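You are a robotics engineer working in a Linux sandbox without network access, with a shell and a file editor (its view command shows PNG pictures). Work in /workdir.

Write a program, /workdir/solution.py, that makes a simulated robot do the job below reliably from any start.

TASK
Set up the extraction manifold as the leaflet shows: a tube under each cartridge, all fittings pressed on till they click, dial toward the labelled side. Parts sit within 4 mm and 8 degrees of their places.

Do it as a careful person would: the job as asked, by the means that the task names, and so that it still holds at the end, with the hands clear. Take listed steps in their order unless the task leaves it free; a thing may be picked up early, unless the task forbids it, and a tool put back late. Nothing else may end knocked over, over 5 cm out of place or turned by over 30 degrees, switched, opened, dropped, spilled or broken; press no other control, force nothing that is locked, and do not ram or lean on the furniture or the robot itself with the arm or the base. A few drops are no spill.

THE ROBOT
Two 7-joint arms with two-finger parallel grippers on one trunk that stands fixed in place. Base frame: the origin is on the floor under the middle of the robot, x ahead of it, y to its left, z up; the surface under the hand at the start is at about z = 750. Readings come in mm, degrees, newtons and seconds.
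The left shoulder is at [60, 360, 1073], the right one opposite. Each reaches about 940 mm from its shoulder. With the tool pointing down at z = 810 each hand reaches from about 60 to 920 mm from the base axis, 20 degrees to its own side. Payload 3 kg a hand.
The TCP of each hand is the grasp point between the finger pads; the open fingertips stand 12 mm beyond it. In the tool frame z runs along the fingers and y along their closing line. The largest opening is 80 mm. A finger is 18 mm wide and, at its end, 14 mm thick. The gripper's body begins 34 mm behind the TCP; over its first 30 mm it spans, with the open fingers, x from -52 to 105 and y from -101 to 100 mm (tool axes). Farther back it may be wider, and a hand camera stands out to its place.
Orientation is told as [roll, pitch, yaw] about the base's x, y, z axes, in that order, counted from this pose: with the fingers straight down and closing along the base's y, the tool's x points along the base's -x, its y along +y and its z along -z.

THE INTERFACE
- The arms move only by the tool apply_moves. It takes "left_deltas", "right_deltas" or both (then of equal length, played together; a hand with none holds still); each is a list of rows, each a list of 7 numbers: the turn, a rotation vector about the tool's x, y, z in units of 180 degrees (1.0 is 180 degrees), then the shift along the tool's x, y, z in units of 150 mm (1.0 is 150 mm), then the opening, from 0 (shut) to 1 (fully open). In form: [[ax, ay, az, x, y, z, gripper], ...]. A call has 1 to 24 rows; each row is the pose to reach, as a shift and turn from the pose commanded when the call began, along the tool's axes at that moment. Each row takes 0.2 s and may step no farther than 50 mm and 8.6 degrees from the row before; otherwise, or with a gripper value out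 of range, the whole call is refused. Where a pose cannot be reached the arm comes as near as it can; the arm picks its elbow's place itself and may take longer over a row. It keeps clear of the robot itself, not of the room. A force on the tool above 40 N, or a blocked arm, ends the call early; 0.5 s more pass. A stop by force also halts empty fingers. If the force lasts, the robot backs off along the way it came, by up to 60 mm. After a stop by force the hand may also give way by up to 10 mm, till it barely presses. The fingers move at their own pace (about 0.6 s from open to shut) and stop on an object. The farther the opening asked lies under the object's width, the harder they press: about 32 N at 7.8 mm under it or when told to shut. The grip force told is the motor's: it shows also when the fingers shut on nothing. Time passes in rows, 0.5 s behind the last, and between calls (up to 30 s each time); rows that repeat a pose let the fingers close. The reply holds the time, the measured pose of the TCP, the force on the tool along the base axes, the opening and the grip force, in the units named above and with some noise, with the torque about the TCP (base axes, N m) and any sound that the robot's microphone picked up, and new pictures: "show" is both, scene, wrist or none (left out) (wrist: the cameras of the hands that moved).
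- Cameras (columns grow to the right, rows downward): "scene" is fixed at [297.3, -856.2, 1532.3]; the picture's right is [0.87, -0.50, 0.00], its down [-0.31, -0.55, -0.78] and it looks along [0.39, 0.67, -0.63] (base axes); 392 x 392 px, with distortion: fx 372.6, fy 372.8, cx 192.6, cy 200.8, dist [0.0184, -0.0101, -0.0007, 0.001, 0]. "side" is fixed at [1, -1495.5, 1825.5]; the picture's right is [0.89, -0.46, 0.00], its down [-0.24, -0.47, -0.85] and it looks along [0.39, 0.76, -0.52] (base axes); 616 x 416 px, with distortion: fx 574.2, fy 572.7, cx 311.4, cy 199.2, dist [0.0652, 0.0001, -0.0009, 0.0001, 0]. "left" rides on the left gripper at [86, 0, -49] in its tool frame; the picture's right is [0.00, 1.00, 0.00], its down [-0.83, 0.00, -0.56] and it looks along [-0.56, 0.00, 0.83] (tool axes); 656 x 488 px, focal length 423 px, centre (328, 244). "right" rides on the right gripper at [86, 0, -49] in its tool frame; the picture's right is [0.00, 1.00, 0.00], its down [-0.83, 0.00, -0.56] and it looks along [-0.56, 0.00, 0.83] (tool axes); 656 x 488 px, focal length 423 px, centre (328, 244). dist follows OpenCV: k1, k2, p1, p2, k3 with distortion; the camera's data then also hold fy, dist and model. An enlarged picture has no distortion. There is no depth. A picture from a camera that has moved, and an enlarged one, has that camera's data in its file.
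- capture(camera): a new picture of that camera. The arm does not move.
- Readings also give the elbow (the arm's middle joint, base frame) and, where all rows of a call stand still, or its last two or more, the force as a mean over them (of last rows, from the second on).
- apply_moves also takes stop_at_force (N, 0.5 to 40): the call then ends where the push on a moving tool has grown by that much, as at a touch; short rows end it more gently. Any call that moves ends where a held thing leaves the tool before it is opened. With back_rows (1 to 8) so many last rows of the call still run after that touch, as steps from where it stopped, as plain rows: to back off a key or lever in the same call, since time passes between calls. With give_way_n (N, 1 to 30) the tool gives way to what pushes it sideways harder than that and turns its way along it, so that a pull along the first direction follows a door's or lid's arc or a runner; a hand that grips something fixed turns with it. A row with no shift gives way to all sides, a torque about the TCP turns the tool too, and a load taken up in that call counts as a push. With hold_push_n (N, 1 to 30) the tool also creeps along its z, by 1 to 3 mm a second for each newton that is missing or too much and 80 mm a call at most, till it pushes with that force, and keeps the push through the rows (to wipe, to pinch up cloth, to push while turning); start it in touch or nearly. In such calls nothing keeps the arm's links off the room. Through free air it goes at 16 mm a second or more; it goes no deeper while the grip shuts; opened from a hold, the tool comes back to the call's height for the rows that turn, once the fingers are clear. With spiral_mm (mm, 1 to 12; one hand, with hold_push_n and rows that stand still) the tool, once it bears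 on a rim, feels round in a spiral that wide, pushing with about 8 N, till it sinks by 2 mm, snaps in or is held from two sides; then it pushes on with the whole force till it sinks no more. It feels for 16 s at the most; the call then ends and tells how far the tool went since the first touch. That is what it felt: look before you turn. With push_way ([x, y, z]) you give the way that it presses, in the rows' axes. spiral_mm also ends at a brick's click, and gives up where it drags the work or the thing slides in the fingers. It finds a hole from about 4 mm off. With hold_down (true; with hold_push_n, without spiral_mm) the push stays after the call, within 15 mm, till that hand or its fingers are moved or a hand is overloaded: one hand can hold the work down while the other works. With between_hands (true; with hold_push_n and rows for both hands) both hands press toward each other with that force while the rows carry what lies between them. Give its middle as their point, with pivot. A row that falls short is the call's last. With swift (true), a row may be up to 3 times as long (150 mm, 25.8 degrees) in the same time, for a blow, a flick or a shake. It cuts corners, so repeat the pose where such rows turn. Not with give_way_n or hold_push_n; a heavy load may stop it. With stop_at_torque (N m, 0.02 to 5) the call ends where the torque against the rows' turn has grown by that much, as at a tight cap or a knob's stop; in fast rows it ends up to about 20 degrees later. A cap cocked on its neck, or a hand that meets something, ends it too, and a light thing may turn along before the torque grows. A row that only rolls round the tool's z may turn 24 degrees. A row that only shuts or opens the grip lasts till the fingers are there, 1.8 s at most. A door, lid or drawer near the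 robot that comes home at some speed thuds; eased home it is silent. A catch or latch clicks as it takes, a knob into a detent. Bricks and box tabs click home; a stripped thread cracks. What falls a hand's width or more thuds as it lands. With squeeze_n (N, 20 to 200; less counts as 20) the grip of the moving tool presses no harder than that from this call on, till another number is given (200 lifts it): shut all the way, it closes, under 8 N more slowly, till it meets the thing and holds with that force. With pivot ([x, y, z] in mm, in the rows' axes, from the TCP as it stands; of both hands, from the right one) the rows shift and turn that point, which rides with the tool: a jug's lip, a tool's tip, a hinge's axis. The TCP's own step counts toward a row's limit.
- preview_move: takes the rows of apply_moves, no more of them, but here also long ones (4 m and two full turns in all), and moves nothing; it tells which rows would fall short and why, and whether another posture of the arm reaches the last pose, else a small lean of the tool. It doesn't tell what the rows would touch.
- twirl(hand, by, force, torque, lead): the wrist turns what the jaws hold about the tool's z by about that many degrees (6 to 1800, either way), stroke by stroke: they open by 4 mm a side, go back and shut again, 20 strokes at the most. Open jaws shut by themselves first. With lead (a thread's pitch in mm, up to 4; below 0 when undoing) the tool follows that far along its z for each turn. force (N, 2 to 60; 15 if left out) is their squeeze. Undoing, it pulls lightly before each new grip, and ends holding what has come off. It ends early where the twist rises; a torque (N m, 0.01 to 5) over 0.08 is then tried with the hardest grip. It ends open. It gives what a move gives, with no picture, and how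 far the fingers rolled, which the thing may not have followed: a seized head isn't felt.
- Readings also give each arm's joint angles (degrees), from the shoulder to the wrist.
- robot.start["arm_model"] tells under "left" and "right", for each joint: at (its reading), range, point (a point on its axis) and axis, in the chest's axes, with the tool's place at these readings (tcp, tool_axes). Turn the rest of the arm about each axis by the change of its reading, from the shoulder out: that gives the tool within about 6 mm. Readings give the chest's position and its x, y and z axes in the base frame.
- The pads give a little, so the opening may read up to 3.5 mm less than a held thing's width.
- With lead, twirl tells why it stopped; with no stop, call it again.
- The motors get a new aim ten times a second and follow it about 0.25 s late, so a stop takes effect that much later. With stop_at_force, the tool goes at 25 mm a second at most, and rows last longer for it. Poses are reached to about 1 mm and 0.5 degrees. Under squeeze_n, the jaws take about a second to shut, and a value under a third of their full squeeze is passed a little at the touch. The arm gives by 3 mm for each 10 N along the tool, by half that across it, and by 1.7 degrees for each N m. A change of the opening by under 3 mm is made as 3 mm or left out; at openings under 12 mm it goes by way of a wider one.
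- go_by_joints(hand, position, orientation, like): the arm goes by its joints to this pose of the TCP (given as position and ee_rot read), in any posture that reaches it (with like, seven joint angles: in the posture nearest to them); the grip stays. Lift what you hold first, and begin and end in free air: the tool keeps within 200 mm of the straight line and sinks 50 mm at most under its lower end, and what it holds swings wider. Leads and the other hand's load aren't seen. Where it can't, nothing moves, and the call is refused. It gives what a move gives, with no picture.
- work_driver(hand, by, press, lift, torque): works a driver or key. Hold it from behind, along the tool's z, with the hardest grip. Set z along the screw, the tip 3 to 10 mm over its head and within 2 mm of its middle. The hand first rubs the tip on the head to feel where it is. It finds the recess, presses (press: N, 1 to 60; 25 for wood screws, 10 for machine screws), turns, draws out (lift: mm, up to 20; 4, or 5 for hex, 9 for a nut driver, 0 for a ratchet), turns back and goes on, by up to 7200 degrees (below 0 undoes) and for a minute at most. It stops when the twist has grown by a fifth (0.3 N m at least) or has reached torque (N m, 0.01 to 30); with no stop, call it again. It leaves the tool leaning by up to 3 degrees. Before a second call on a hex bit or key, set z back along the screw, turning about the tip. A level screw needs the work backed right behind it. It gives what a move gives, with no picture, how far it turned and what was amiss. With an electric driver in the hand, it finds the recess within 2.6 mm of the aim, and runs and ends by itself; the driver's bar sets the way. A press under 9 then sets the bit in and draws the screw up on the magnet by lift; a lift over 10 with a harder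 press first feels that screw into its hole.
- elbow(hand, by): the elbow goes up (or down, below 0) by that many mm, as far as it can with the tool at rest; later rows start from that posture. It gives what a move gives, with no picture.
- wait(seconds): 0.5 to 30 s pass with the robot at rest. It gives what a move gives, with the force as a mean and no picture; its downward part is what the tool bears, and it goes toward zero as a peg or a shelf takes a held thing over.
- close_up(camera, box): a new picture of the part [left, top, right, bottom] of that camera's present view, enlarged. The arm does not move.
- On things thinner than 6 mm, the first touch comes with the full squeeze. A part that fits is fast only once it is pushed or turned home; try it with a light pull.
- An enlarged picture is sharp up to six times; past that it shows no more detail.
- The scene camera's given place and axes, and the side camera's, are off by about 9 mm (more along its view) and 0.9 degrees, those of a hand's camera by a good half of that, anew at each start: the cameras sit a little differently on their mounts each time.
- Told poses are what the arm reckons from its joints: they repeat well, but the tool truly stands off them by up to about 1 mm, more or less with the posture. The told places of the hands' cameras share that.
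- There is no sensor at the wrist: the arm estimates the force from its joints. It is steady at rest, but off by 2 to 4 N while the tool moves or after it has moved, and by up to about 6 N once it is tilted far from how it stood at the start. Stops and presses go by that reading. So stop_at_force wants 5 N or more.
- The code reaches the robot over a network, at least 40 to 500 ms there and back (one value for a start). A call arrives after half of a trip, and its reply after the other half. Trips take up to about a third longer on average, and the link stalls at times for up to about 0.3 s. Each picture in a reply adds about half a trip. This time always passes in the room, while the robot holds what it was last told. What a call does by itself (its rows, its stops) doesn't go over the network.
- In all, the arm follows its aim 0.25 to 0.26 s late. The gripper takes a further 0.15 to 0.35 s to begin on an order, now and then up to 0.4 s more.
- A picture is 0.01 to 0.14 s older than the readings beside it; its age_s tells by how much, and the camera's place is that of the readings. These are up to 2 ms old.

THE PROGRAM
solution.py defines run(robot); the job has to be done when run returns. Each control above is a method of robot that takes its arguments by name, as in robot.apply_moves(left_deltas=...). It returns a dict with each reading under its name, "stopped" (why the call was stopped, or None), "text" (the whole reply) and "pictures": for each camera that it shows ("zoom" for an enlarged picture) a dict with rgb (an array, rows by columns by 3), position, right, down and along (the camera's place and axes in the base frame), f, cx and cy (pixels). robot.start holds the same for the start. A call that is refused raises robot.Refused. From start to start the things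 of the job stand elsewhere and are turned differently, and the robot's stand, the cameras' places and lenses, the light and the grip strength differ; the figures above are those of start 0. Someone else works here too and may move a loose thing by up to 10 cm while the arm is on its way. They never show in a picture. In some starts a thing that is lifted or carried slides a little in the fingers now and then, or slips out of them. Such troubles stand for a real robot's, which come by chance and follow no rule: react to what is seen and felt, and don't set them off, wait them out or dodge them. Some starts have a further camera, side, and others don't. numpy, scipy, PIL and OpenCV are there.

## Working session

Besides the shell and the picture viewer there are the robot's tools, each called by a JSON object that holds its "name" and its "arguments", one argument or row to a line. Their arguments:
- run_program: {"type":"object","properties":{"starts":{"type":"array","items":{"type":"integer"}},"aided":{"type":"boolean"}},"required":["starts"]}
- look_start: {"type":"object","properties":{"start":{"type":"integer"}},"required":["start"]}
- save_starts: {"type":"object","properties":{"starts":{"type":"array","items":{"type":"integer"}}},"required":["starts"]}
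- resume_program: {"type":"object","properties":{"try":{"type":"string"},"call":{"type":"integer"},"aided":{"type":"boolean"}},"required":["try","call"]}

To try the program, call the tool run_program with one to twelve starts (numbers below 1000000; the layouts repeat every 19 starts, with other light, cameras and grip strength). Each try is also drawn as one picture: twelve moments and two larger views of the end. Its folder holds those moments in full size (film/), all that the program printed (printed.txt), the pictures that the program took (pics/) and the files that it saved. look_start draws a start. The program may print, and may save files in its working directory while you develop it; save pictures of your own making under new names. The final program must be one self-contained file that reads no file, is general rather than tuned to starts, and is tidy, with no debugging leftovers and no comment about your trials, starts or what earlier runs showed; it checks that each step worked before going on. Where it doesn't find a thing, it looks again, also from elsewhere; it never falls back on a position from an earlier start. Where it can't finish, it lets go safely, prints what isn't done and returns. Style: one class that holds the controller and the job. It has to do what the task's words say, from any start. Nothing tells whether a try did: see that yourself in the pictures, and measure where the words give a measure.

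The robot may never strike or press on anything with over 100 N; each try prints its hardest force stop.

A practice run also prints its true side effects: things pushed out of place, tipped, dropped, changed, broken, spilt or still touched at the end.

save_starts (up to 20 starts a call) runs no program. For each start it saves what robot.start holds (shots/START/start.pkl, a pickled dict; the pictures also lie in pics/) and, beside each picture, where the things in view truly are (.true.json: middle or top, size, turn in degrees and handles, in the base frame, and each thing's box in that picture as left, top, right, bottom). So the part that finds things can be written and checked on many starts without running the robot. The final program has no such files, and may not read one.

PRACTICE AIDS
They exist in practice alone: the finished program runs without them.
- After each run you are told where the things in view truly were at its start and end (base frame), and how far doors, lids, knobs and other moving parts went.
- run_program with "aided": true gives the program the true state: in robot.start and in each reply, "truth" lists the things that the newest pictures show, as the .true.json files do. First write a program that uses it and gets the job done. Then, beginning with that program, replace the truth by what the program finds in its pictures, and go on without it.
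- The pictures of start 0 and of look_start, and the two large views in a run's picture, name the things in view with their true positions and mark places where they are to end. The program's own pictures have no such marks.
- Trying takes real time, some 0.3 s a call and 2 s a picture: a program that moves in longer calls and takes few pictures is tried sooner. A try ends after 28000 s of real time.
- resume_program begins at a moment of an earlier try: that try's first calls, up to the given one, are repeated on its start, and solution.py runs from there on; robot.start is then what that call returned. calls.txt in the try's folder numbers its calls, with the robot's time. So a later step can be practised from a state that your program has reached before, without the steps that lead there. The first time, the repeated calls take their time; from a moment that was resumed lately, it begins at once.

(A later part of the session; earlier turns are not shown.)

```bash
cd /workdir && cat src/c_arm.py src/d_class.py
```

```text
# ---------------------------------------------------------------- arms

def chain(arm, joints):
    """The joints' places and axes and the tool's pose, for many postures at once."""
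    pose, places, axes = np.tile(arm.chest, (len(joints), 1, 1)), [], []
    for point, axis, angle in zip(arm.point, arm.axis, np.radians(joints - arm.at).T):
        places.append(pose[:, :3, :3] @ point + pose[:, :3, 3])
        axes.append(pose[:, :3, :3] @ axis)
        turn = np.tile(np.eye(4), (len(joints), 1, 1))
        turn[:, :3, :3] = Rotation.from_rotvec(np.outer(angle, axis)).as_matrix()
        turn[:, :3, 3] = point - turn[:, :3, :3] @ point
        pose = pose @ turn
    return np.stack(places, 1), np.stack(axes, 1), pose @ arm.tool


EASY_POSTURE = np.array([0, 10, 0, 110, 0, 65, -45])
STRAIN = np.array([0.1, 0.1, 1.5, 0.1, 0.4, 0.4, 0.1]) / 90 ** 2


def strain(arm, joints):
    """How awkward postures are: far from the easy one, or near a joint's end."""
    squeezed = np.maximum(0, 1 - np.minimum(joints - arm.low, arm.high - joints) / 12)
    return (joints - EASY_POSTURE) ** 2 @ STRAIN + (squeezed ** 2).sum(-1)


def nearest_postures(arm, tools, joints, easing=0):
    """Joint angles near the given ones for many tool poses, and whether they reach them."""
    for count in range(easing + 8):
        joints = np.clip(joints, arm.low, arm.high)
        places, axes, now = chain(arm, joints)
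        turn = Rotation.from_matrix(tools[:, :3, :3] @ now[:, :3, :3].transpose(0, 2, 1)).as_rotvec()
        error = np.c_[(tools[:, :3, 3] - now[:, :3, 3]) / 300, turn]
        levers = np.concatenate([np.cross(axes, now[:, None, :3, 3] - places) / 300, axes], 2)
        ease = np.zeros_like(joints)
        if count < easing:
            ease = np.radians(np.stack([strain(arm, joints - k) - strain(arm, joints + k) for k in np.eye(7)], 1) * 500)
            ease = np.clip(ease, -0.1, 0.1)
        miss = (error - np.einsum('nji,nj->ni', levers, ease))[..., None]
        step = ease + (levers @ np.linalg.solve(levers.transpose(0, 2, 1) @ levers + 0.002 * np.eye(6), miss))[..., 0]
        last, joints = joints, joints + np.degrees(step / np.maximum(1, np.abs(step).max(1, keepdims=True) / 0.35))
    return last, norm(error, axis=1) < 0.005


def postures(arm, tools):
    """Easy joint angles for many tool poses, with the forearm twisted where need be, and whether they reach them."""
    side = np.sign(arm.axis[0][2])
    bearing = heading((tools[:, :3, 3] - carry(arm.chest, arm.point[0])).T)
    roll = side * (bearing - heading(tools[:, :3, 1].T) + 90)
    joints, reached = np.zeros((len(tools), 7)), np.zeros(len(tools), bool)
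    for twisted in (0, 110, -110):
        seeds = np.tile(EASY_POSTURE, (len(tools), 1)).astype(float)
        seeds[:, 0], seeds[:, 4], seeds[:, 6] = side * bearing, twisted, (roll - twisted + 225) % 360 - 225
        if not reached.all():
            joints[~reached], reached[~reached] = nearest_postures(arm, tools[~reached], seeds[~reached], 24)
    return joints, reached


def arm_balls(places):
    """Balls that cover the wrist and the forearm."""
    forearm = [[*(places[5] + (places[3] - places[5]) * share), 65] for share in (0, 0.2, 0.45, 0.7, 1)]
    return np.array(forearm + [[*places[6], 56]])


def glide(start, end, shift, turn):
    """Poses on the straight way from start to end, slower toward both ends."""
    distance, angle = gap(start, end)
    count = int(np.ceil(1.5 * max(distance / shift, angle / turn, 0.01)))
    shares = np.arange(1, count + 1) / count
    return [blend(start, end, share) for share in shares ** 2 * (3 - 2 * shares)]


def blend(start, end, share):
    return start @ twist(untwist(inv(start) @ end) * share)


def looking(eye, target, yaw=None):
    """The tool pose at which its camera looks from the eye at the target."""
    sight = np.subtract(target, eye)
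    yaw = heading(sight) if yaw is None else yaw
    ahead = sight @ frame(yaw=yaw)[:3, 0]
    return frame(*eye, yaw, np.degrees(np.arctan2(-sight[2], ahead)) - 55.73) @ DOWN @ frame(*-CAMERA[:3, 3])


def room_at(tool, places, body, solids, most):
    """The room round an arm: `body` covers its hand in the tool frame, `places` are its joints'."""
    for pose, balls in [(tool, group) for group in body] + [(frame(), arm_balls(places))]:
        most = room_around(pose, balls, solids, most) if most > 1 else most
    return most


# ---------------------------------------------------------------- grips

# The width in the jaws, the fingertips' height on a standing thing, the TCP's place along a lying one, its length.
GRIP = {'stopcock': (12, 26, 35, 37), 'plug': (12, 12, 26.5, 26), 'cartridge': (15.5, 44.5, 59, 76.5),
        'tube': (16, 78, 88, 100), 'gauge': (42, 33, 45, 66), 'carrier': (14, 78, 0, 0), 'lid': (16, 30, 0, 0),
        'tank': (5, 105, 0, 0)}
ROUND = ('plug', 'cartridge', 'tube')
STICKS = ('tube', 'cartridge')
PLAY = 10  # how much wider than the thing the jaws open


def upright(pose):
    return pose[2, 2] > 0.8


def pad_depth(tilt):
    """How far the pads of a tilted hand reach under its TCP."""
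    return 12 * np.cos(np.radians(tilt)) + 9 * abs(np.sin(np.radians(tilt)))


def grip(take, width, cost, skew=0, held=None):
    """A way to take a thing: the tool in its frame before and after the jaws have shut, and what speaks against it."""
    slant = np.radians(abs(skew))
    return SimpleNamespace(take=take, held=take if held is None else held, width=width, cost=cost + slant * 2,
                           opening=round(width / np.cos(slant) + 18 * np.tan(slant)) + PLAY)


def standing_grips(kind):
    width, tips, middle, _ = GRIP[kind]
    tilts = (0, -12) if kind == 'stopcock' else (0, -8, 8, -16, 16, -25)
    if kind == 'tank':  # by its front wall
        return [grip(frame(-45, z=tips + pad_depth(0), yaw=spin) @ DOWN, width, 0) for spin in (-90, 90)]
    if kind == 'gauge':  # by the rim of its case, or by dial and back
        return ([grip(frame(back, z=middle, roll=roll) @ frame(yaw=spin, pitch=tilt) @ DOWN, width, abs(tilt) / 25 + abs(roll) / 80 + back / 20)
                 for spin in (0, 180) for tilt in tilts[:5] for roll in (0, -15, 15, -30, 30) for back in (0, 6)]
                + [grip(frame(z=middle + 5, yaw=spin, pitch=tilt) @ DOWN, 18, abs(tilt) / 25)
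                   for spin in (-90, 90) for tilt in (*tilts, 25)])
    return [grip(frame(z=tips + pad_depth(tilt), yaw=spin, pitch=tilt) @ DOWN, width, abs(tilt) / 25)
            for spin in range(0, 360, 15 if kind in RACK_SEATS else 180) for tilt in tilts]


def lying_grips(kind, pose, to_stand):
    """To stand a thing up, the hand leans halfway toward its top; to shift it, any grip will do."""
    width, _, along, length = GRIP[kind]

    def tool(place, yaw, tilt):
        x, y, z = carry(pose, (0, 0, place))
        return inv(pose) @ frame(x, y, max(z - 5.2, BENCH + 0.8) + pad_depth(tilt), heading(pose[:3, 2]) + yaw, tilt) @ DOWN

    if to_stand:
        return [grip(tool(along, 0, tilt), width, abs(tilt - 50) / 50) for tilt in (50, 52, 45, 40)]
    middle = 31 if kind == 'stopcock' else SHAPES[kind][0][2][2, 3]
    sides = [grip(tool(middle + shift, yaw + skew, tilt), width, abs(tilt) / 80 + abs(shift) / 20, skew, tool(middle + shift, yaw, tilt))
             for shift in ((-4, -20, -34) if length > 70 else (0, 4)) for yaw in (0, 180)
             for tilt in (0, -20, 20, 40) for skew in (0, -20, 20, -40, 40)]
    ends = [grip(tool(length / 2, yaw, tilt) @ frame(aside), length, 1.5 + abs(tilt) / 80 + abs(aside) / 10)
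            for yaw in (-90, 90) for tilt in (0, -20, 20) for aside in (0, -5, 5) if length < 60 and tilt * aside == 0]
    return sides + ends


def strokes(kind, pose):
    """Straight pushes with a stick on a lying thing: where they begin, their way, and where they may take its middle."""
    length, body = GRIP[kind][3], carry(pose, skin(SHAPES[kind], 3))
    middle = carry(pose, (0, 0, length / 2))
    for yaw, aside in itertools.product(range(0, 360, 15), np.array([0, -0.1, 0.1, -0.25, 0.25, -0.4, 0.4]) * length):
        line = frame(*middle[:2], BENCH + 2.5, yaw) @ frame(y=aside)
        ahead, beside, _ = carry(inv(line), body).T
        if np.abs(beside).min() < 2:
            behind = ahead[np.abs(beside) < 11].min() - 12
            way = line[:3, 0] * (ahead[np.abs(beside) < 2].min() - behind + 30)
            yield frame(*carry(line, (behind, 0, 0))), way, middle + line[:3, 0] * 38 / (1 + (5 * aside / length) ** 2)


# ---------------------------------------------------------------- the job

# Where the cameras look from and at, left hand and right hand together.
OVERVIEWS = ((((380, 150, 1170), (600, 150)), ((380, -420, 1170), (620, -420))),
             (((520, 400, 1110), (590, 130)), ((520, -190, 1110), (600, -450))),
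             (((560, 110, 1130), (600, 110)), ((560, -310, 1130), (600, -310))),
             (((520, -60, 1110), (590, 160)), ((500, -600, 1110), (590, -330))),
             (((400, 90, 1000), (540, 90)), ((390, -280, 1000), (560, -280))))
PARKING = {'left': frame(330, 480, 1100) @ DOWN, 'right': frame(330, -520, 1100) @ DOWN}

MOST_MOVES, MOST_SETBACKS = 40, 4  # for one step
REACH = 738  # how far from its shoulder a hand can hold the gauge, clear of the cartridges

NEEDED = {'tube': 5, 'cartridge': 5, 'stopcock': 5, 'plug': 1, 'gauge': 1}
STANDING = {'rack': [frame(z=BENCH, yaw=yaw) for yaw in range(-30, 31, 3)],
            'tank': [frame(z=BENCH, yaw=yaw) for yaw in range(-45, 46, 3)],
            'lid': [frame(z=BENCH + 4, yaw=yaw) for yaw in range(0, 360, 6)],
            'carrier': [frame(z=BENCH + 4, yaw=yaw) for yaw in range(-90, 90, 10)]}
LYING = {'stopcock': [frame(z=6, pitch=90) @ frame(yaw=spin) for spin in (107, -107)],
         'cartridge': [frame(z=7.25, pitch=87.55)], 'plug': [frame(z=6, pitch=90)], 'tube': [frame(z=8, pitch=90)],
         'gauge': [frame(z=9, pitch=90) @ frame(yaw=spin) for spin in (0, 180)]}

# How far a fit may shift a thing (x, y, z) and turn it (about x, y, z), and the shares of its edges that it must meet.
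UPRIGHT = np.array([20, 20, 0.2, 0.05, 0.05, 10])
SEATED = np.array([1.2, 1.2, 0.4, 1, 1, 20])
LOOSE = np.array([10, 10, 1, 3, 3, 20])
IN_JAWS = np.array([0.4, 0.3, 1.5, 0.5, 2, 3])
SLID = np.array([5, 0.3, 5, 0.5, 15, 10])
NEAR_MOUTH = np.array([2, 2, 0.5, 0.05, 0.05, 0.3])
SEEN, SURE, FIRM = 0.3, 0.48, 0.62

# The leaflet's steps: what goes on or into what, its seat there, and how far under the mouth that seat lies.
# A number stands for the thing that was placed in that step.
STEPS = [('carrier', 'tank', frame(z=8), 114),
         *(('tube', 'carrier', frame(y=y, z=4), 59) for y in PLACES[:5]),
         ('lid', 'tank', frame(z=113), 9),
         *(('stopcock', 'lid', frame(y=y, z=20), 8) for y in PLACES[:5]),
         ('plug', 'lid', frame(y=PLACES[5], z=20), 8),
         *(('cartridge', step, frame(z=29), 8) for step in range(7, 12)),
         ('gauge', 'lid', frame(37, z=21), 10)]
FITTINGS = ('stopcock', 'plug', 'cartridge', 'gauge')
RACK_DEPTH = {'stopcock': 8, 'plug': 8, 'cartridge': 29.5, 'tube': 40, 'gauge': 10}


def kind_of(name):
    return name.rstrip(' 0123456789')


class ManifoldJob:
    """Drives the robot, keeps track of where things are, and builds up the manifold."""

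    def __init__(self, robot):
        self.robot, self.state = robot, robot.start
        self.arms = {hand: self.read_arm(robot.start['arm_model'][hand]) for hand in HANDS}
        self.opening = dict.fromkeys(HANDS, 80.0)
        self.mount = dict.fromkeys(HANDS, frame())
        self.white = {}
        self.things = {}  # name: (what holds it, its pose there)
        self.placed = {}  # step: name
        self.working = 'right'
        self.surveys, self.drawn = 0, False
        self.spent = []  # tool poses that are better not tried again
        self.attempt = self.taken_at = self.in_trouble = None

    # ---- what is where

    def read_arm(self, model):
        chest, tool = frame(*self.state['chest position']), frame(*model['tcp'])
        chest[:3, :3], tool[:3, :3] = (Rotation.from_matrix(np.transpose(axes)).as_matrix()
                                       for axes in (self.state['chest axes'], model['tool_axes']))
        low, high = np.transpose(model['range']) + [[4], [-4]]
        low[3] = 45  # an elbow any straighter gains no reach
        return SimpleNamespace(chest=chest, tool=tool, point=np.array(model['point']), axis=unit(np.array(model['axis'])),
                               at=np.array(model['at']), low=low, high=high)

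    def joints(self, hand):
        return np.array(self.state[hand + '_joint angles'], float)

    def pose(self, name):
        if name is None:
            return frame()
        if name in HANDS:
            return frame(*self.state[name + '_position'], *self.state[name + '_ee_rot'][::-1]) @ DOWN
        holder, pose = self.things[name]
        return self.pose(holder) @ pose

    def note(self, name, pose, holder=None):
        self.things[name] = holder, inv(self.pose(holder)) @ pose

    def base(self, name):
        """The lowest thing of the stack that a thing is part of."""
        holder = self.things[name][0]
        return self.base(holder) if holder in self.things else name

    def shift(self, name, pose):
        """Notes that a thing has moved, and its whole stack with it."""
        base = self.base(name)
        self.note(base, pose @ inv(self.pose(name)) @ self.pose(base))

    def held_by(self, holder):
        return [name for name, (other, _) in self.things.items() if other == holder]

    def shapes(self, without=()):
        return [solid for name in self.things if name not in without
                for solid in moved(self.pose(name), SHAPES[kind_of(name)])]

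    def obstacles(self, without=()):
        keep_out = moved(self.pose('rack') if 'rack' in self.things else frame(500, z=BENCH), KEEP_OUT)
        return stack(self.shapes([*without, *self.held_by(self.working)]) + keep_out)

    # ---- moving

    def play(self, paths, **options):
        """Takes each hand through its tool poses; tells why it stopped, if it did."""
        starts = {hand: self.pose(hand) for hand in paths}
        length = max(map(len, paths.values()))
        for first in range(0, length, 24):
            rows = {}
            for hand, path in paths.items():
                part = [path[min(k, len(path) - 1)] for k in range(first, min(first + 24, length))]
                steps = [untwist(inv(starts[hand]) @ pose) for pose in part]
                rows[hand + '_deltas'] = [np.r_[step[3:] / 180, step[:3] / 150, self.opening[hand] / 80].tolist()
                                          for step in steps]
                starts[hand] = part[-1]
            self.state = self.robot.apply_moves(**rows, **options)
            if self.state['stopped']:
                break
        return self.state['stopped']

    def move(self, hand, goal, pace=30, **options):
        return self.play({hand: glide(self.pose(hand), goal, pace, 6)}, **options)

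    def set_jaws(self, hand, opening):
        self.opening[hand] = opening
        self.play({hand: [self.pose(hand)]})
        return self.state[hand + '_opening']

    def swing(self, hand, posture, halvings=3):
        """Goes to a posture by the joints, in shorter legs where that is refused; tells why it stopped, if it did."""
        goal = chain(self.arms[hand], posture[None])[2][0]
        yaw, pitch, roll = Rotation.from_matrix((goal @ DOWN)[:3, :3]).as_euler('ZYX', degrees=True)
        try:
            self.state = self.robot.go_by_joints(hand=hand, position=goal[:3, 3].tolist(),
                                                 orientation=[roll, pitch, yaw], like=posture.tolist())
        except self.robot.Refused as refusal:
            halfway = (self.joints(hand) + posture) / 2
            return self.swing(hand, halfway, halvings - 1) or self.swing(hand, posture, halvings - 1) if halvings else str(refusal)
        return self.state['stopped']

    def body(self, hand):
        """Balls that cover the hand and what it holds, in the tool frame."""
        loads = [cover(moved(self.things[name][1], SHAPES[kind_of(name)]), 12) for name in self.held_by(hand)]
        return loads + hand_balls(round(max(self.opening[hand], self.state[hand + '_opening'])))

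    def overhead(self, hand, tool, posture, height):
        """The tool pose taken up to a height, drawn toward the shoulder as far as the reach asks, and its posture."""
        arm = self.arms[hand]
        inward = unit(carry(arm.chest, arm.point[0])[:2] - tool[:2, 3])
        tools = np.array([frame(*inward * pull, max(0, height - tool[2, 3])) @ tool
                          for pull in (0, 15, 30, 50, 80, 120, -40, -80)])
        joints, reached = nearest_postures(arm, tools, [posture] * len(tools))
        return tools[reached.argmax()], joints[reached.argmax()]

    def way(self, hand, start, goal, posture):
        """Tool poses and postures that lead from over the start to over the goal, as low as is clear of all things."""
        body, solids = self.body(hand), self.obstacles()
        for height in np.arange(min(start[2, 3], goal[2, 3]), 1230, 25):
            up, first = self.overhead(hand, start, self.joints(hand), height)
            over, last = self.overhead(hand, goal, posture, height)
            length = gap(up, over)[0] + 2.5 * np.abs(last - first).max()
            places, _, tools = chain(self.arms[hand], np.linspace(first, last, int(length / 25) + 2))
            if all(room_at(tool, at, body, solids, 18) >= 18 for tool, at in zip(tools, places)):
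                break
        return up, over, first, last

    def travel(self, hand, goal, lift=0):
        """Goes straight up by `lift`, then over everything to the goal."""
        arm, now = self.arms[hand], self.pose(hand)
        (posture,), _ = postures(arm, goal[None])
        start = raised(now, lift)
        up, over, first, last = self.way(hand, start, goal, posture)
        rise = (glide(now, start, 30, 6) if lift else []) + glide(start, up, 60, 12) + [up]
        if abs(last[2] - first[2]) < 25 and abs(last[4] - first[4]) < 35:
            rows = int(max(gap(up, over)[0] / 55, np.abs(last - first).max() / 11)) + 1
            shares = np.arange(1, rows + 1) / rows
            across = list(chain(arm, first + np.outer(shares ** 2 * (3 - 2 * shares), last - first))[2][:-1])
            stop = self.play({hand: rise + across + [over, over] + glide(over, goal, 45, 12)}, swift=True)
        else:
            stop = (self.play({hand: rise}, swift=True) or self.swing(hand, last)
                    or self.move(hand, goal, 45))
        if not stop and np.any(np.greater(gap(self.pose(hand), goal), (8, 3))):
            stop = self.move(hand, raised(self.pose(hand), 50)) or self.swing(hand, last) or self.move(hand, goal)
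        if stop:
            raise RuntimeError(f'the {hand} arm was stopped on its way: {stop}')

    def park(self, hand):
        if gap(self.pose(hand), PARKING[hand])[0] > 20:
            self.travel(hand, PARKING[hand])

    # ---- seeing

    def look(self, hand, points=None):
        """A picture from the hand's camera; with points, enlarged to the part that holds them."""
        if points is None:
            picture = self.robot.capture(camera=hand)['pictures'][hand]
        else:
            whole = SimpleNamespace(pose=self.pose(hand) @ CAMERA @ self.mount[hand], focal=422.9, centre=SIZE / 2)
            pixels = np.clip(project(whole, points), 0, SIZE)
            half = SIZE / 2 * np.clip(((np.ptp(pixels, axis=0) + 44) / SIZE).max(), 1 / 6, 1)
            middle = np.clip((pixels.min(0) + pixels.max(0)) / 2, half, SIZE - half)
            picture = self.robot.close_up(camera=hand, box=np.r_[middle - half, middle + half].tolist())['pictures']['zoom']
        told = frame(*picture['position'])
        told[:3, :3] = Rotation.from_matrix(np.c_[picture['right'], picture['down'], picture['along']]).as_matrix()
        rgb = np.ascontiguousarray(picture['rgb'])
        white = self.white.setdefault(hand, np.median(rgb.reshape(-1, 3), 0) + 1)
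        return SimpleNamespace(rgb=rgb, image=balanced(rgb, white), told=told, pose=told @ self.mount[hand],
                               focal=picture['f'], centre=np.array([picture['cx'], picture['cy']]) - 0.5,
                               hand=moved(self.pose(hand), hand_shape(self.state[hand + '_opening'])))

    def overview(self):
        """Both hands go round the bench, by another way each time; gives each one's views."""
        views, aside = {hand: [] for hand in HANDS}, (0, (0, 50, 20), (-30, -50, 20))[self.surveys % 3]
        for stations in OVERVIEWS[:-1] if self.placed else OVERVIEWS:
            self.play({hand: glide(self.pose(hand), looking(np.add(eye, aside), (*target, BENCH)), 90, 20)
                       for hand, (eye, target) in zip(HANDS, stations)}, swift=True)
            for hand in HANDS:
                views[hand].append(self.look(hand))
        return views
```

```bash
cd /workdir && cat src/e_find.py src/f_plan.py
```

```text
    def refit(self, name, views, slack):
        """Fits a known thing anew; tells whether it was seen."""
        pose, score = fit(kind_of(name), self.pose(name), views, self.shapes([name]), slack)
        if score >= SEEN:
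            self.note(name, pose, self.things[name][0])
        return score >= SEEN

    def add(self, kind, pose, holder=None):
        names = (f'{kind} {number}' for number in itertools.count(1))
        self.note(next(name for name in names if name not in self.things) if kind in NEEDED else kind, pose, holder)

    def forget(self, name):
        for other in self.held_by(name):
            self.forget(other)
        self.placed = {step: other for step, other in self.placed.items() if other != name}
        del self.things[name]

    def count(self, kind):
        return sum(kind_of(name) == kind for name in self.things)

    def within_work(self, pose):
        """Whether a place is on the part of the bench that the job takes up."""
        if 'rack' not in self.things:
            return 250 < pose[0, 3] < 1000 and abs(pose[1, 3]) < 800
        x, y, _ = carry(inv(self.pose('rack')), pose[:3, 3])
        return -170 < x < 215 and -850 < y < 380

    def accounted_for(self, view, pixel, colour):
        """Whether a known thing, or the hand, shows that colour there."""
        solids = stack(view.hand + self.shapes())
        rays = at_height(view, pixel + 3 * np.array([[0, 0], [1, 0], [-1, 0], [0, 1], [0, -1]]), BENCH)
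        met, _ = cast(solids, view.pose[:3, 3], rays)
        return (solids.colour[met[met >= 0]] == colour).any()

    def guesses(self, kind, views, stances):
        """Patches of the kind's colour, the likeliest first, each with the poses that would explain it."""
        marks, guesses = (stances @ SHAPES[kind][0][2])[:, :3, 3], []
        for view in views:
            for pixel, area in spots(view, NAMES[SHAPES[kind][0][0]]):
                poses = stances.copy()
                poses[:, :3, 3] += at_height(view, pixel, marks[:, 2:]) - marks
                share = area / mark_areas(kind, poses, view)
                alike = likeness(kind, poses, view) * (share > 0.25) * (share < 1.5)
                if alike.max() > 0.25 and self.within_work(poses[alike.argmax()]):
                    guesses.append((alike.max(), view, pixel, poses[np.argsort(-alike)[:18 if kind == 'carrier' else 4]]))
        return [guess[1:] for guess in sorted(guesses, key=lambda guess: -guess[0])]

    def find(self, kind, number, views, stances, slack):
        """Adds things of a kind until there are that many: clear fits at once, fair ones if none is better."""
        def take(pose, score, least):
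            vacant = room_around(pose @ SHAPES[kind][0][2], np.zeros((1, 4)), self.obstacles(), 3) >= 3
            if score >= least and self.count(kind) < number and vacant:
                self.add(kind, pose)

        shape, fits = 'filled rack' if kind == 'rack' else kind, []
        for view, pixel, poses in self.guesses(shape, views, np.array(stances)) if self.count(kind) < number else ():
            if self.count(kind) >= number or len(fits) > 3 + 3 * number:
                break
            if not self.accounted_for(view, pixel, SHAPES[shape][0][0]):
                pose, score = best_fit(shape, poses, [view], self.shapes(), slack, (7, 5, 3, 2))
                if score > 0.8 * SEEN:
                    fits.append(best_fit(shape, twins(shape, pose), views, self.shapes(), slack, (5, 3, 1.5)))
                    take(*fits[-1], SURE)
        for pose, score in sorted(fits, key=lambda each: -each[1]):
            take(pose, score, SEEN)

    def find_lying(self, views, level=BENCH):
        for kind, number in NEEDED.items():
            stances = [frame(z=level, yaw=yaw) @ stance for yaw in range(0, 360, 15) for stance in LYING[kind]]
            self.find(kind, number, views, stances, LOOSE)

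    def find_stack(self, views):
        """Finds the tank anew by the topmost big thing in it. Till it shows elsewhere, it counts as where it was."""
        top = [name for name in ('tank', 'carrier', 'lid') if name in self.things and self.base(name) == 'tank'][-1]
        pose, score = fit(top, self.pose(top), views, self.shapes([top]), UPRIGHT)
        if score < SURE:
            known, self.things = self.things, {name: self.things[name] for name in self.things if self.base(name) != 'tank'}
            self.find(top, 1, views, [frame(z=pose[2, 3], yaw=yaw) for yaw in range(-45, 46, 3)], UPRIGHT)
            found, self.things = self.things.get(top), known
            pose = found[1] if found else pose if score >= SEEN else self.pose(top)
        self.shift(top, pose)

    def find_all(self, views):
        """Finds what is not yet known, and what lies loose or in the rack anew."""
        for name in self.held_by(None) + self.held_by('rack'):
            if name not in ('rack', 'tank'):
                self.forget(name)
        if 'tank' in self.things:
            self.find_stack(views)
        for kind, stances in STANDING.items():
            self.find(kind, 1, views, stances, UPRIGHT)
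        for kind, seats in RACK_SEATS.items():
            for seat in seats if 'rack' in self.things else ():
                spins = (0,) if kind in ROUND else range(0, 360, 30)
                poses = np.array([self.pose('rack') @ seat @ frame(yaw=spin) for spin in spins])
                if max(likeness(kind, poses, view).max() for view in views) > 0.15:
                    pose, score = best_fit(kind, poses, views, self.shapes(), SEATED, (3, 2))
                    if score >= SEEN:
                        self.add(kind, pose, 'rack')
        self.find_lying(views)


    # ---- planning

    def feasible(self, hand, tools, costs, openings, solids, lift, ways=0):
        """Yields those tool poses that the open hand can come to, go their way from and rise from, the likeliest first.

        Each comes as its index, its cost, and that cost with the want of room round the hand added.
        """
        arm, openings, ways = self.arms[hand], np.broadcast_to(openings, len(tools)), np.broadcast_to(ways, (len(tools), 3))
        joints, reached = postures(arm, tools)
        for spent in self.spent:
            costs = costs + 1.5 * (norm((tools - spent)[:, :3] * [40, 40, 40, 1], axis=(1, 2)) < 15)
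        for nearby in (tools @ frame(z=-60), raised(tools, lift + 15)) if reached.any() else ():
            reached[reached] &= nearest_postures(arm, nearby[reached], joints[reached])[1] if reached.any() else False
        costs, places = np.where(reached, costs + strain(arm, joints), np.inf), chain(arm, joints)[0]
        for k in np.argsort(costs)[:np.isfinite(costs).sum()]:
            room, back = 9, -tools[k, :3, 2]
            for shift in (0 * back, 20 * back, 60 * back, (0, 0, 15), (0, 0, lift + 15), ways[k])[:5 + ways[k].any()]:
                if room >= 2.5:
                    room = room_at(frame(*shift) @ tools[k], places[k] + shift, hand_balls(openings[k]), solids, room)
            if room >= 2.5:
                yield k, costs[k], costs[k] + ((9 - room) / 6.5) ** 2

    def grips(self, hand, name, start, to_stand, lift):
        """The grips by which the hand can take a thing at `start`, or the one that it has, with their costs."""
        kind, (holder, held), usable = kind_of(name), self.things[name], {}
        if holder in HANDS:
            return [(grip(inv(held), self.state[hand + '_opening'] + 1, 0), 0)] if holder == hand else []
        ways = standing_grips(kind) if upright(start) else lying_grips(kind, start, to_stand)
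        found = self.feasible(hand, np.array([start @ way.take for way in ways]), np.array([way.cost for way in ways]),
                              [way.opening for way in ways], self.obstacles([name]), lift)
        for k, _, cost in sorted(found, key=lambda each: each[2]):
            alike = ways[k].held[2] if kind in ROUND else ways[k].held  # a round thing can be turned as need be
            usable.setdefault((alike.round(2) + 0).tobytes(), (ways[k], cost + 0.2 * (hand != self.working)))
        return list(usable.values())

    def transfer(self, name, start, host, seats, depth, costs=0, act=None, ways=0):
        """The best hand and grip that take a thing from `start` to one of the seats on the host, if any do."""
        solids, best = self.obstacles([name]), None
        goals, costs = self.pose(host) @ np.array(seats), np.broadcast_to(costs, len(seats))
        ways = np.broadcast_to(ways, (len(seats), 3))
        lift = RACK_DEPTH.get(kind_of(name), 10) if self.things[name][0] == 'rack' else 10
        for hand in HANDS:
            usable = self.grips(hand, name, start, upright(goals[0]), lift)
            pairs = list(itertools.product(usable[:1000 // len(goals) + 3], range(len(goals))))
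            if not pairs:
                continue
            found = self.feasible(hand, np.array([goals[goal] @ way.held for (way, _), goal in pairs]),
                                  np.array([cost + costs[goal] for (_, cost), goal in pairs]),
                                  [round(way.width) + PLAY for (way, _), _ in pairs], solids, depth,
                                  [ways[goal] for _, goal in pairs])
            for tried, (k, least, cost) in enumerate(found):
                if best and least + tried / 100 >= best.cost:
                    break
                if not best or cost < best.cost:
                    (way, _), goal = pairs[k]
                    best = SimpleNamespace(name=name, hand=hand, grip=way, host=host, seat=seats[goal],
                                           depth=depth, lift=lift, cost=cost, act=act or self.put, way=ways[goal])
        return best

    def to_seat(self, name, start, step):
        """The move that does a step of the leaflet."""
        kind, host, seat, depth = step
        spins = range(0, 360, 15) if kind in ROUND else (0, 180) if kind == 'carrier' else (0,)
        if upright(start) and kind_of(name) == kind:
            return self.transfer(name, start, host, [seat @ frame(yaw=spin) for spin in spins], depth)

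    def free_holes(self, kind):
        taken = [self.things[other][1][:2, 3] for other in self.held_by('rack')]
        return np.array([seat @ frame(yaw=spin) for seat in RACK_SEATS.get(kind, ()) for spin in range(0, 360, 15)
                         if all(norm(seat[:2, 3] - place) > 12 for place in taken)]).reshape(-1, 4, 4)

    def to_rack(self, name, start, _):
        """The move that stands a thing in a free hole of the rack, as near to the tank as may be."""
        holder, now = self.things[name]
        seats = self.free_holes(kind_of(name))
        seats = seats[seats[:, 1, 3] < (now[1, 3] - 20 if holder == 'rack' else np.inf)]
        if len(seats):
            return self.transfer(name, start, 'rack', seats, RACK_DEPTH[kind_of(name)], seats[:, 1, 3] / 100)

    def cost_among(self, things, name, start, step):
        """What a step would cost if these were the things."""
        known, self.things = self.things, things
        move, self.things = self.to_seat(name, start, step), known
        return move.cost if move else np.inf

    def turned(self, name, start, step, things=None):
        """The move that turns a thing in its hole, all or part of the way, so that it can be taken as the step needs it."""
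        kind, rack = kind_of(name), self.pose('rack')
        if self.things[name][0] != 'rack' or kind in ROUND:
            return None
        hole = min(RACK_SEATS[kind], key=lambda seat: gap(rack @ seat, start)[0])
        seats = [hole @ frame(yaw=spin) for spin in range(0, 360, 30)]
        costs = [self.cost_among(things or self.things, name, rack @ seat, step) for seat in seats]
        holds = [{(hand, way.held.tobytes()) for hand in HANDS for way, _ in self.grips(hand, name, rack @ seat, True, 10)}
                 for seat in seats]
        for _ in range(2):
            costs = [min([cost] + [later + 10 for later, theirs in zip(costs, holds) if mine & theirs])
                     for cost, mine in zip(costs, holds)]
        move = self.transfer(name, start, 'rack', seats, RACK_DEPTH[kind], costs)
        return move if move and gap(rack @ move.seat, start)[1] > 10 else None

    def to_bench(self, name, start, _):
        """The move that lays a lying thing down elsewhere, where it can be taken for standing up."""
        kind, solids, rack = kind_of(name), self.obstacles([name]), self.pose('rack')
        if upright(start) or kind not in LYING:
            return None
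        flat = min((frame(yaw=heading(start[:3, 2])) @ stance for stance in LYING[kind]), key=lambda pose: gap(pose, start)[1])
        if kind in ROUND:
            flat = flat @ frame(yaw=heading((inv(flat) @ start)[:3, 0]))
        flat[:2, 3] -= (flat @ SHAPES[kind][0][2])[:2, 3]
        body, way = cover(SHAPES[kind], 10, -1), lying_grips(kind, raised(flat, BENCH), True)[0]
        spots = (frame(-80, y, 0, yaw) @ flat for y in range(-270, 300, 45) for yaw in range(0, 360, 30))
        seats = np.array([seat for seat in spots if room_around(rack @ seat, body, solids, 25) >= 25]).reshape(-1, 4, 4)
        holes, costs = self.free_holes(kind), np.full(len(seats), np.inf)
        for hand in HANDS if len(seats) and len(holes) else ():
            standing = self.feasible(hand, rack @ holes @ way.held, holes[:, 1, 3] / 200, way.opening, solids, 10)
            for _, _, later in itertools.islice(standing, 1):
                for k, _, cost in self.feasible(hand, rack @ seats @ way.take, np.abs(seats[:, 1, 3]) / 500, way.opening, solids, 10):
                    costs[k] = min(costs[k], cost + later)
        if np.isfinite(costs).any():
            return self.transfer(name, start, 'rack', seats[np.isfinite(costs)], 0, costs[np.isfinite(costs)])

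    def swept(self, name, start, _):
        """The move that pushes a lying thing toward the open, with a tube or a cartridge for a stick."""
        def cramped(point):
            room = room_around(frame(*point[:2], BENCH + 6), np.array([[0, 0, 0, -1e-6]]), solids, 60)
            return 60 - room + max(0, carry(inv(rack), point)[0] + 60)

        sticks = [other for other in self.held_by(self.working) or self.held_by('rack') if kind_of(other) in STICKS]
        if upright(start) or not sticks or self.things[name][0]:
            return None
        solids, rack, pushes = self.obstacles([name]), self.pose('rack'), []
        shaft = np.array([[0, 0, height, 8.0] for height in range(12, 80, 6)])
        now = cramped(carry(start, (0, 0, GRIP[kind_of(name)][3] / 2)))
        for begin, way, outcome in strokes(kind_of(name), start):
            room = min(room_around(frame(*way * share) @ begin, shaft, solids, 6) for share in np.linspace(0, 1, 7))
            if room >= 2 and cramped(outcome) < now - 4:
                pushes.append((cramped(outcome) / 8 - room / 4, begin, way))
        pushes = [(cost, inv(rack) @ begin @ frame(yaw=spin), way)
                  for cost, begin, way in sorted(pushes, key=lambda push: push[0])[:8] for spin in range(0, 360, 30)]
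        for stick in sorted(sticks, key=lambda other: (STICKS.index(kind_of(other)), -self.pose(other)[1, 3])) if pushes else ():
            costs, seats, ways = zip(*pushes)
            move = self.transfer(stick, self.pose(stick), 'rack', seats, 0, costs, functools.partial(self.sweep, name), ways)
            if move:
                return move

    def near_tank(self):
        """Where the tank is to stand: as it does, or up to 4 cm nearer, so that the gauge's socket is within reach."""
        socket = carry(self.pose('tank'), (37, 0, 0))[:2]
        inward = min((carry(arm.chest, arm.point[0])[:2] - socket for arm in self.arms.values()), key=norm)
        return frame(*unit(inward) * np.clip(norm(inward) - REACH, 0, 40) * (not self.drawn)) @ self.pose('tank')

    def choose(self, names, step):
        """The best move for one of these things: the step itself, a stop on the way, or clearing a neighbour away."""
        nearby = [name for name in self.held_by(None) if name not in names and not upright(self.pose(name))
                  and any(gap(self.pose(name), self.pose(other))[0] < 200 and not upright(self.pose(other)) for other in names)]
        for these, how in ((names, self.to_seat), (names, self.to_rack), (names, self.turned), (names, self.to_bench),
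                           (names, self.swept), (nearby, self.to_rack), (nearby, self.to_bench)):
            for name in these:
                move = how(name, self.pose(name), step)
                if move:
                    return move

    def make_room(self, step):
        """Before the tank is built on: the move that clears away what lies beside it, or that draws it nearer."""
        place = self.near_tank()
        walls = stack(moved(place, SHAPES['tank']))
        move = self.choose([name for name in self.held_by(None) if not upright(self.pose(name))
                            and room_around(self.pose(name), cover(SHAPES[kind_of(name)], 10, -1), walls, 65) < 65], step)
        if not move and gap(place, self.pose('tank'))[0] > 5:
            return self.transfer('tank', self.pose('tank'), 'rack', [inv(self.pose('rack')) @ place], 0, act=self.draw)
        return move

    def gauge_turned(self):
        """Before the lid is in the way: the move that turns the gauge, if it couldn't be taken beside the whole manifold."""
        for name in (name for name in self.held_by('rack') if kind_of(name) == 'gauge'):
            later = {other: self.things[other] for other in ('rack', 'tank', name)}
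            for number, (kind, host, seat, _) in enumerate(STEPS[:-1]):
                later[f'{kind} {number}' if kind in NEEDED else kind] = host if host in STANDING else f'stopcock {host}', seat
            if self.cost_among(later, name, self.pose(name), STEPS[-1]) > 3:
                return self.turned(name, self.pose(name), STEPS[-1], later)

    def plan(self, step):
        """The next move toward a step. What the hand holds comes first, and one stick is kept while it may be needed."""
        kind, held = step[0], self.held_by(self.working)
        if 'rack' not in self.things or 'tank' not in self.things:
            raise RuntimeError('the rack and the tank are not both to be seen')
        wanted = sorted((name for name in self.held_by(None) + self.held_by('rack') if kind_of(name) == kind),
                        key=lambda name: gap(self.pose(name), self.pose('tank'))[0])
        lying = [name for name in wanted if not upright(self.pose(name))]
        move = self.make_room(step) if kind == 'carrier' else self.gauge_turned() if kind == 'lid' else None
        if lying and kind in STICKS and len(wanted) - len(lying) + len(held) < 2:
            move = self.choose(lying, step)
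        move = move or self.choose(held if kind in map(kind_of, held) else wanted, step)
        if held and not (move and move.name in held):
            move = self.choose(held, step)
        if not move:
            raise RuntimeError(f'no {kind} can be reached' if wanted or held else f'no {kind} is to be seen')
        return move
```

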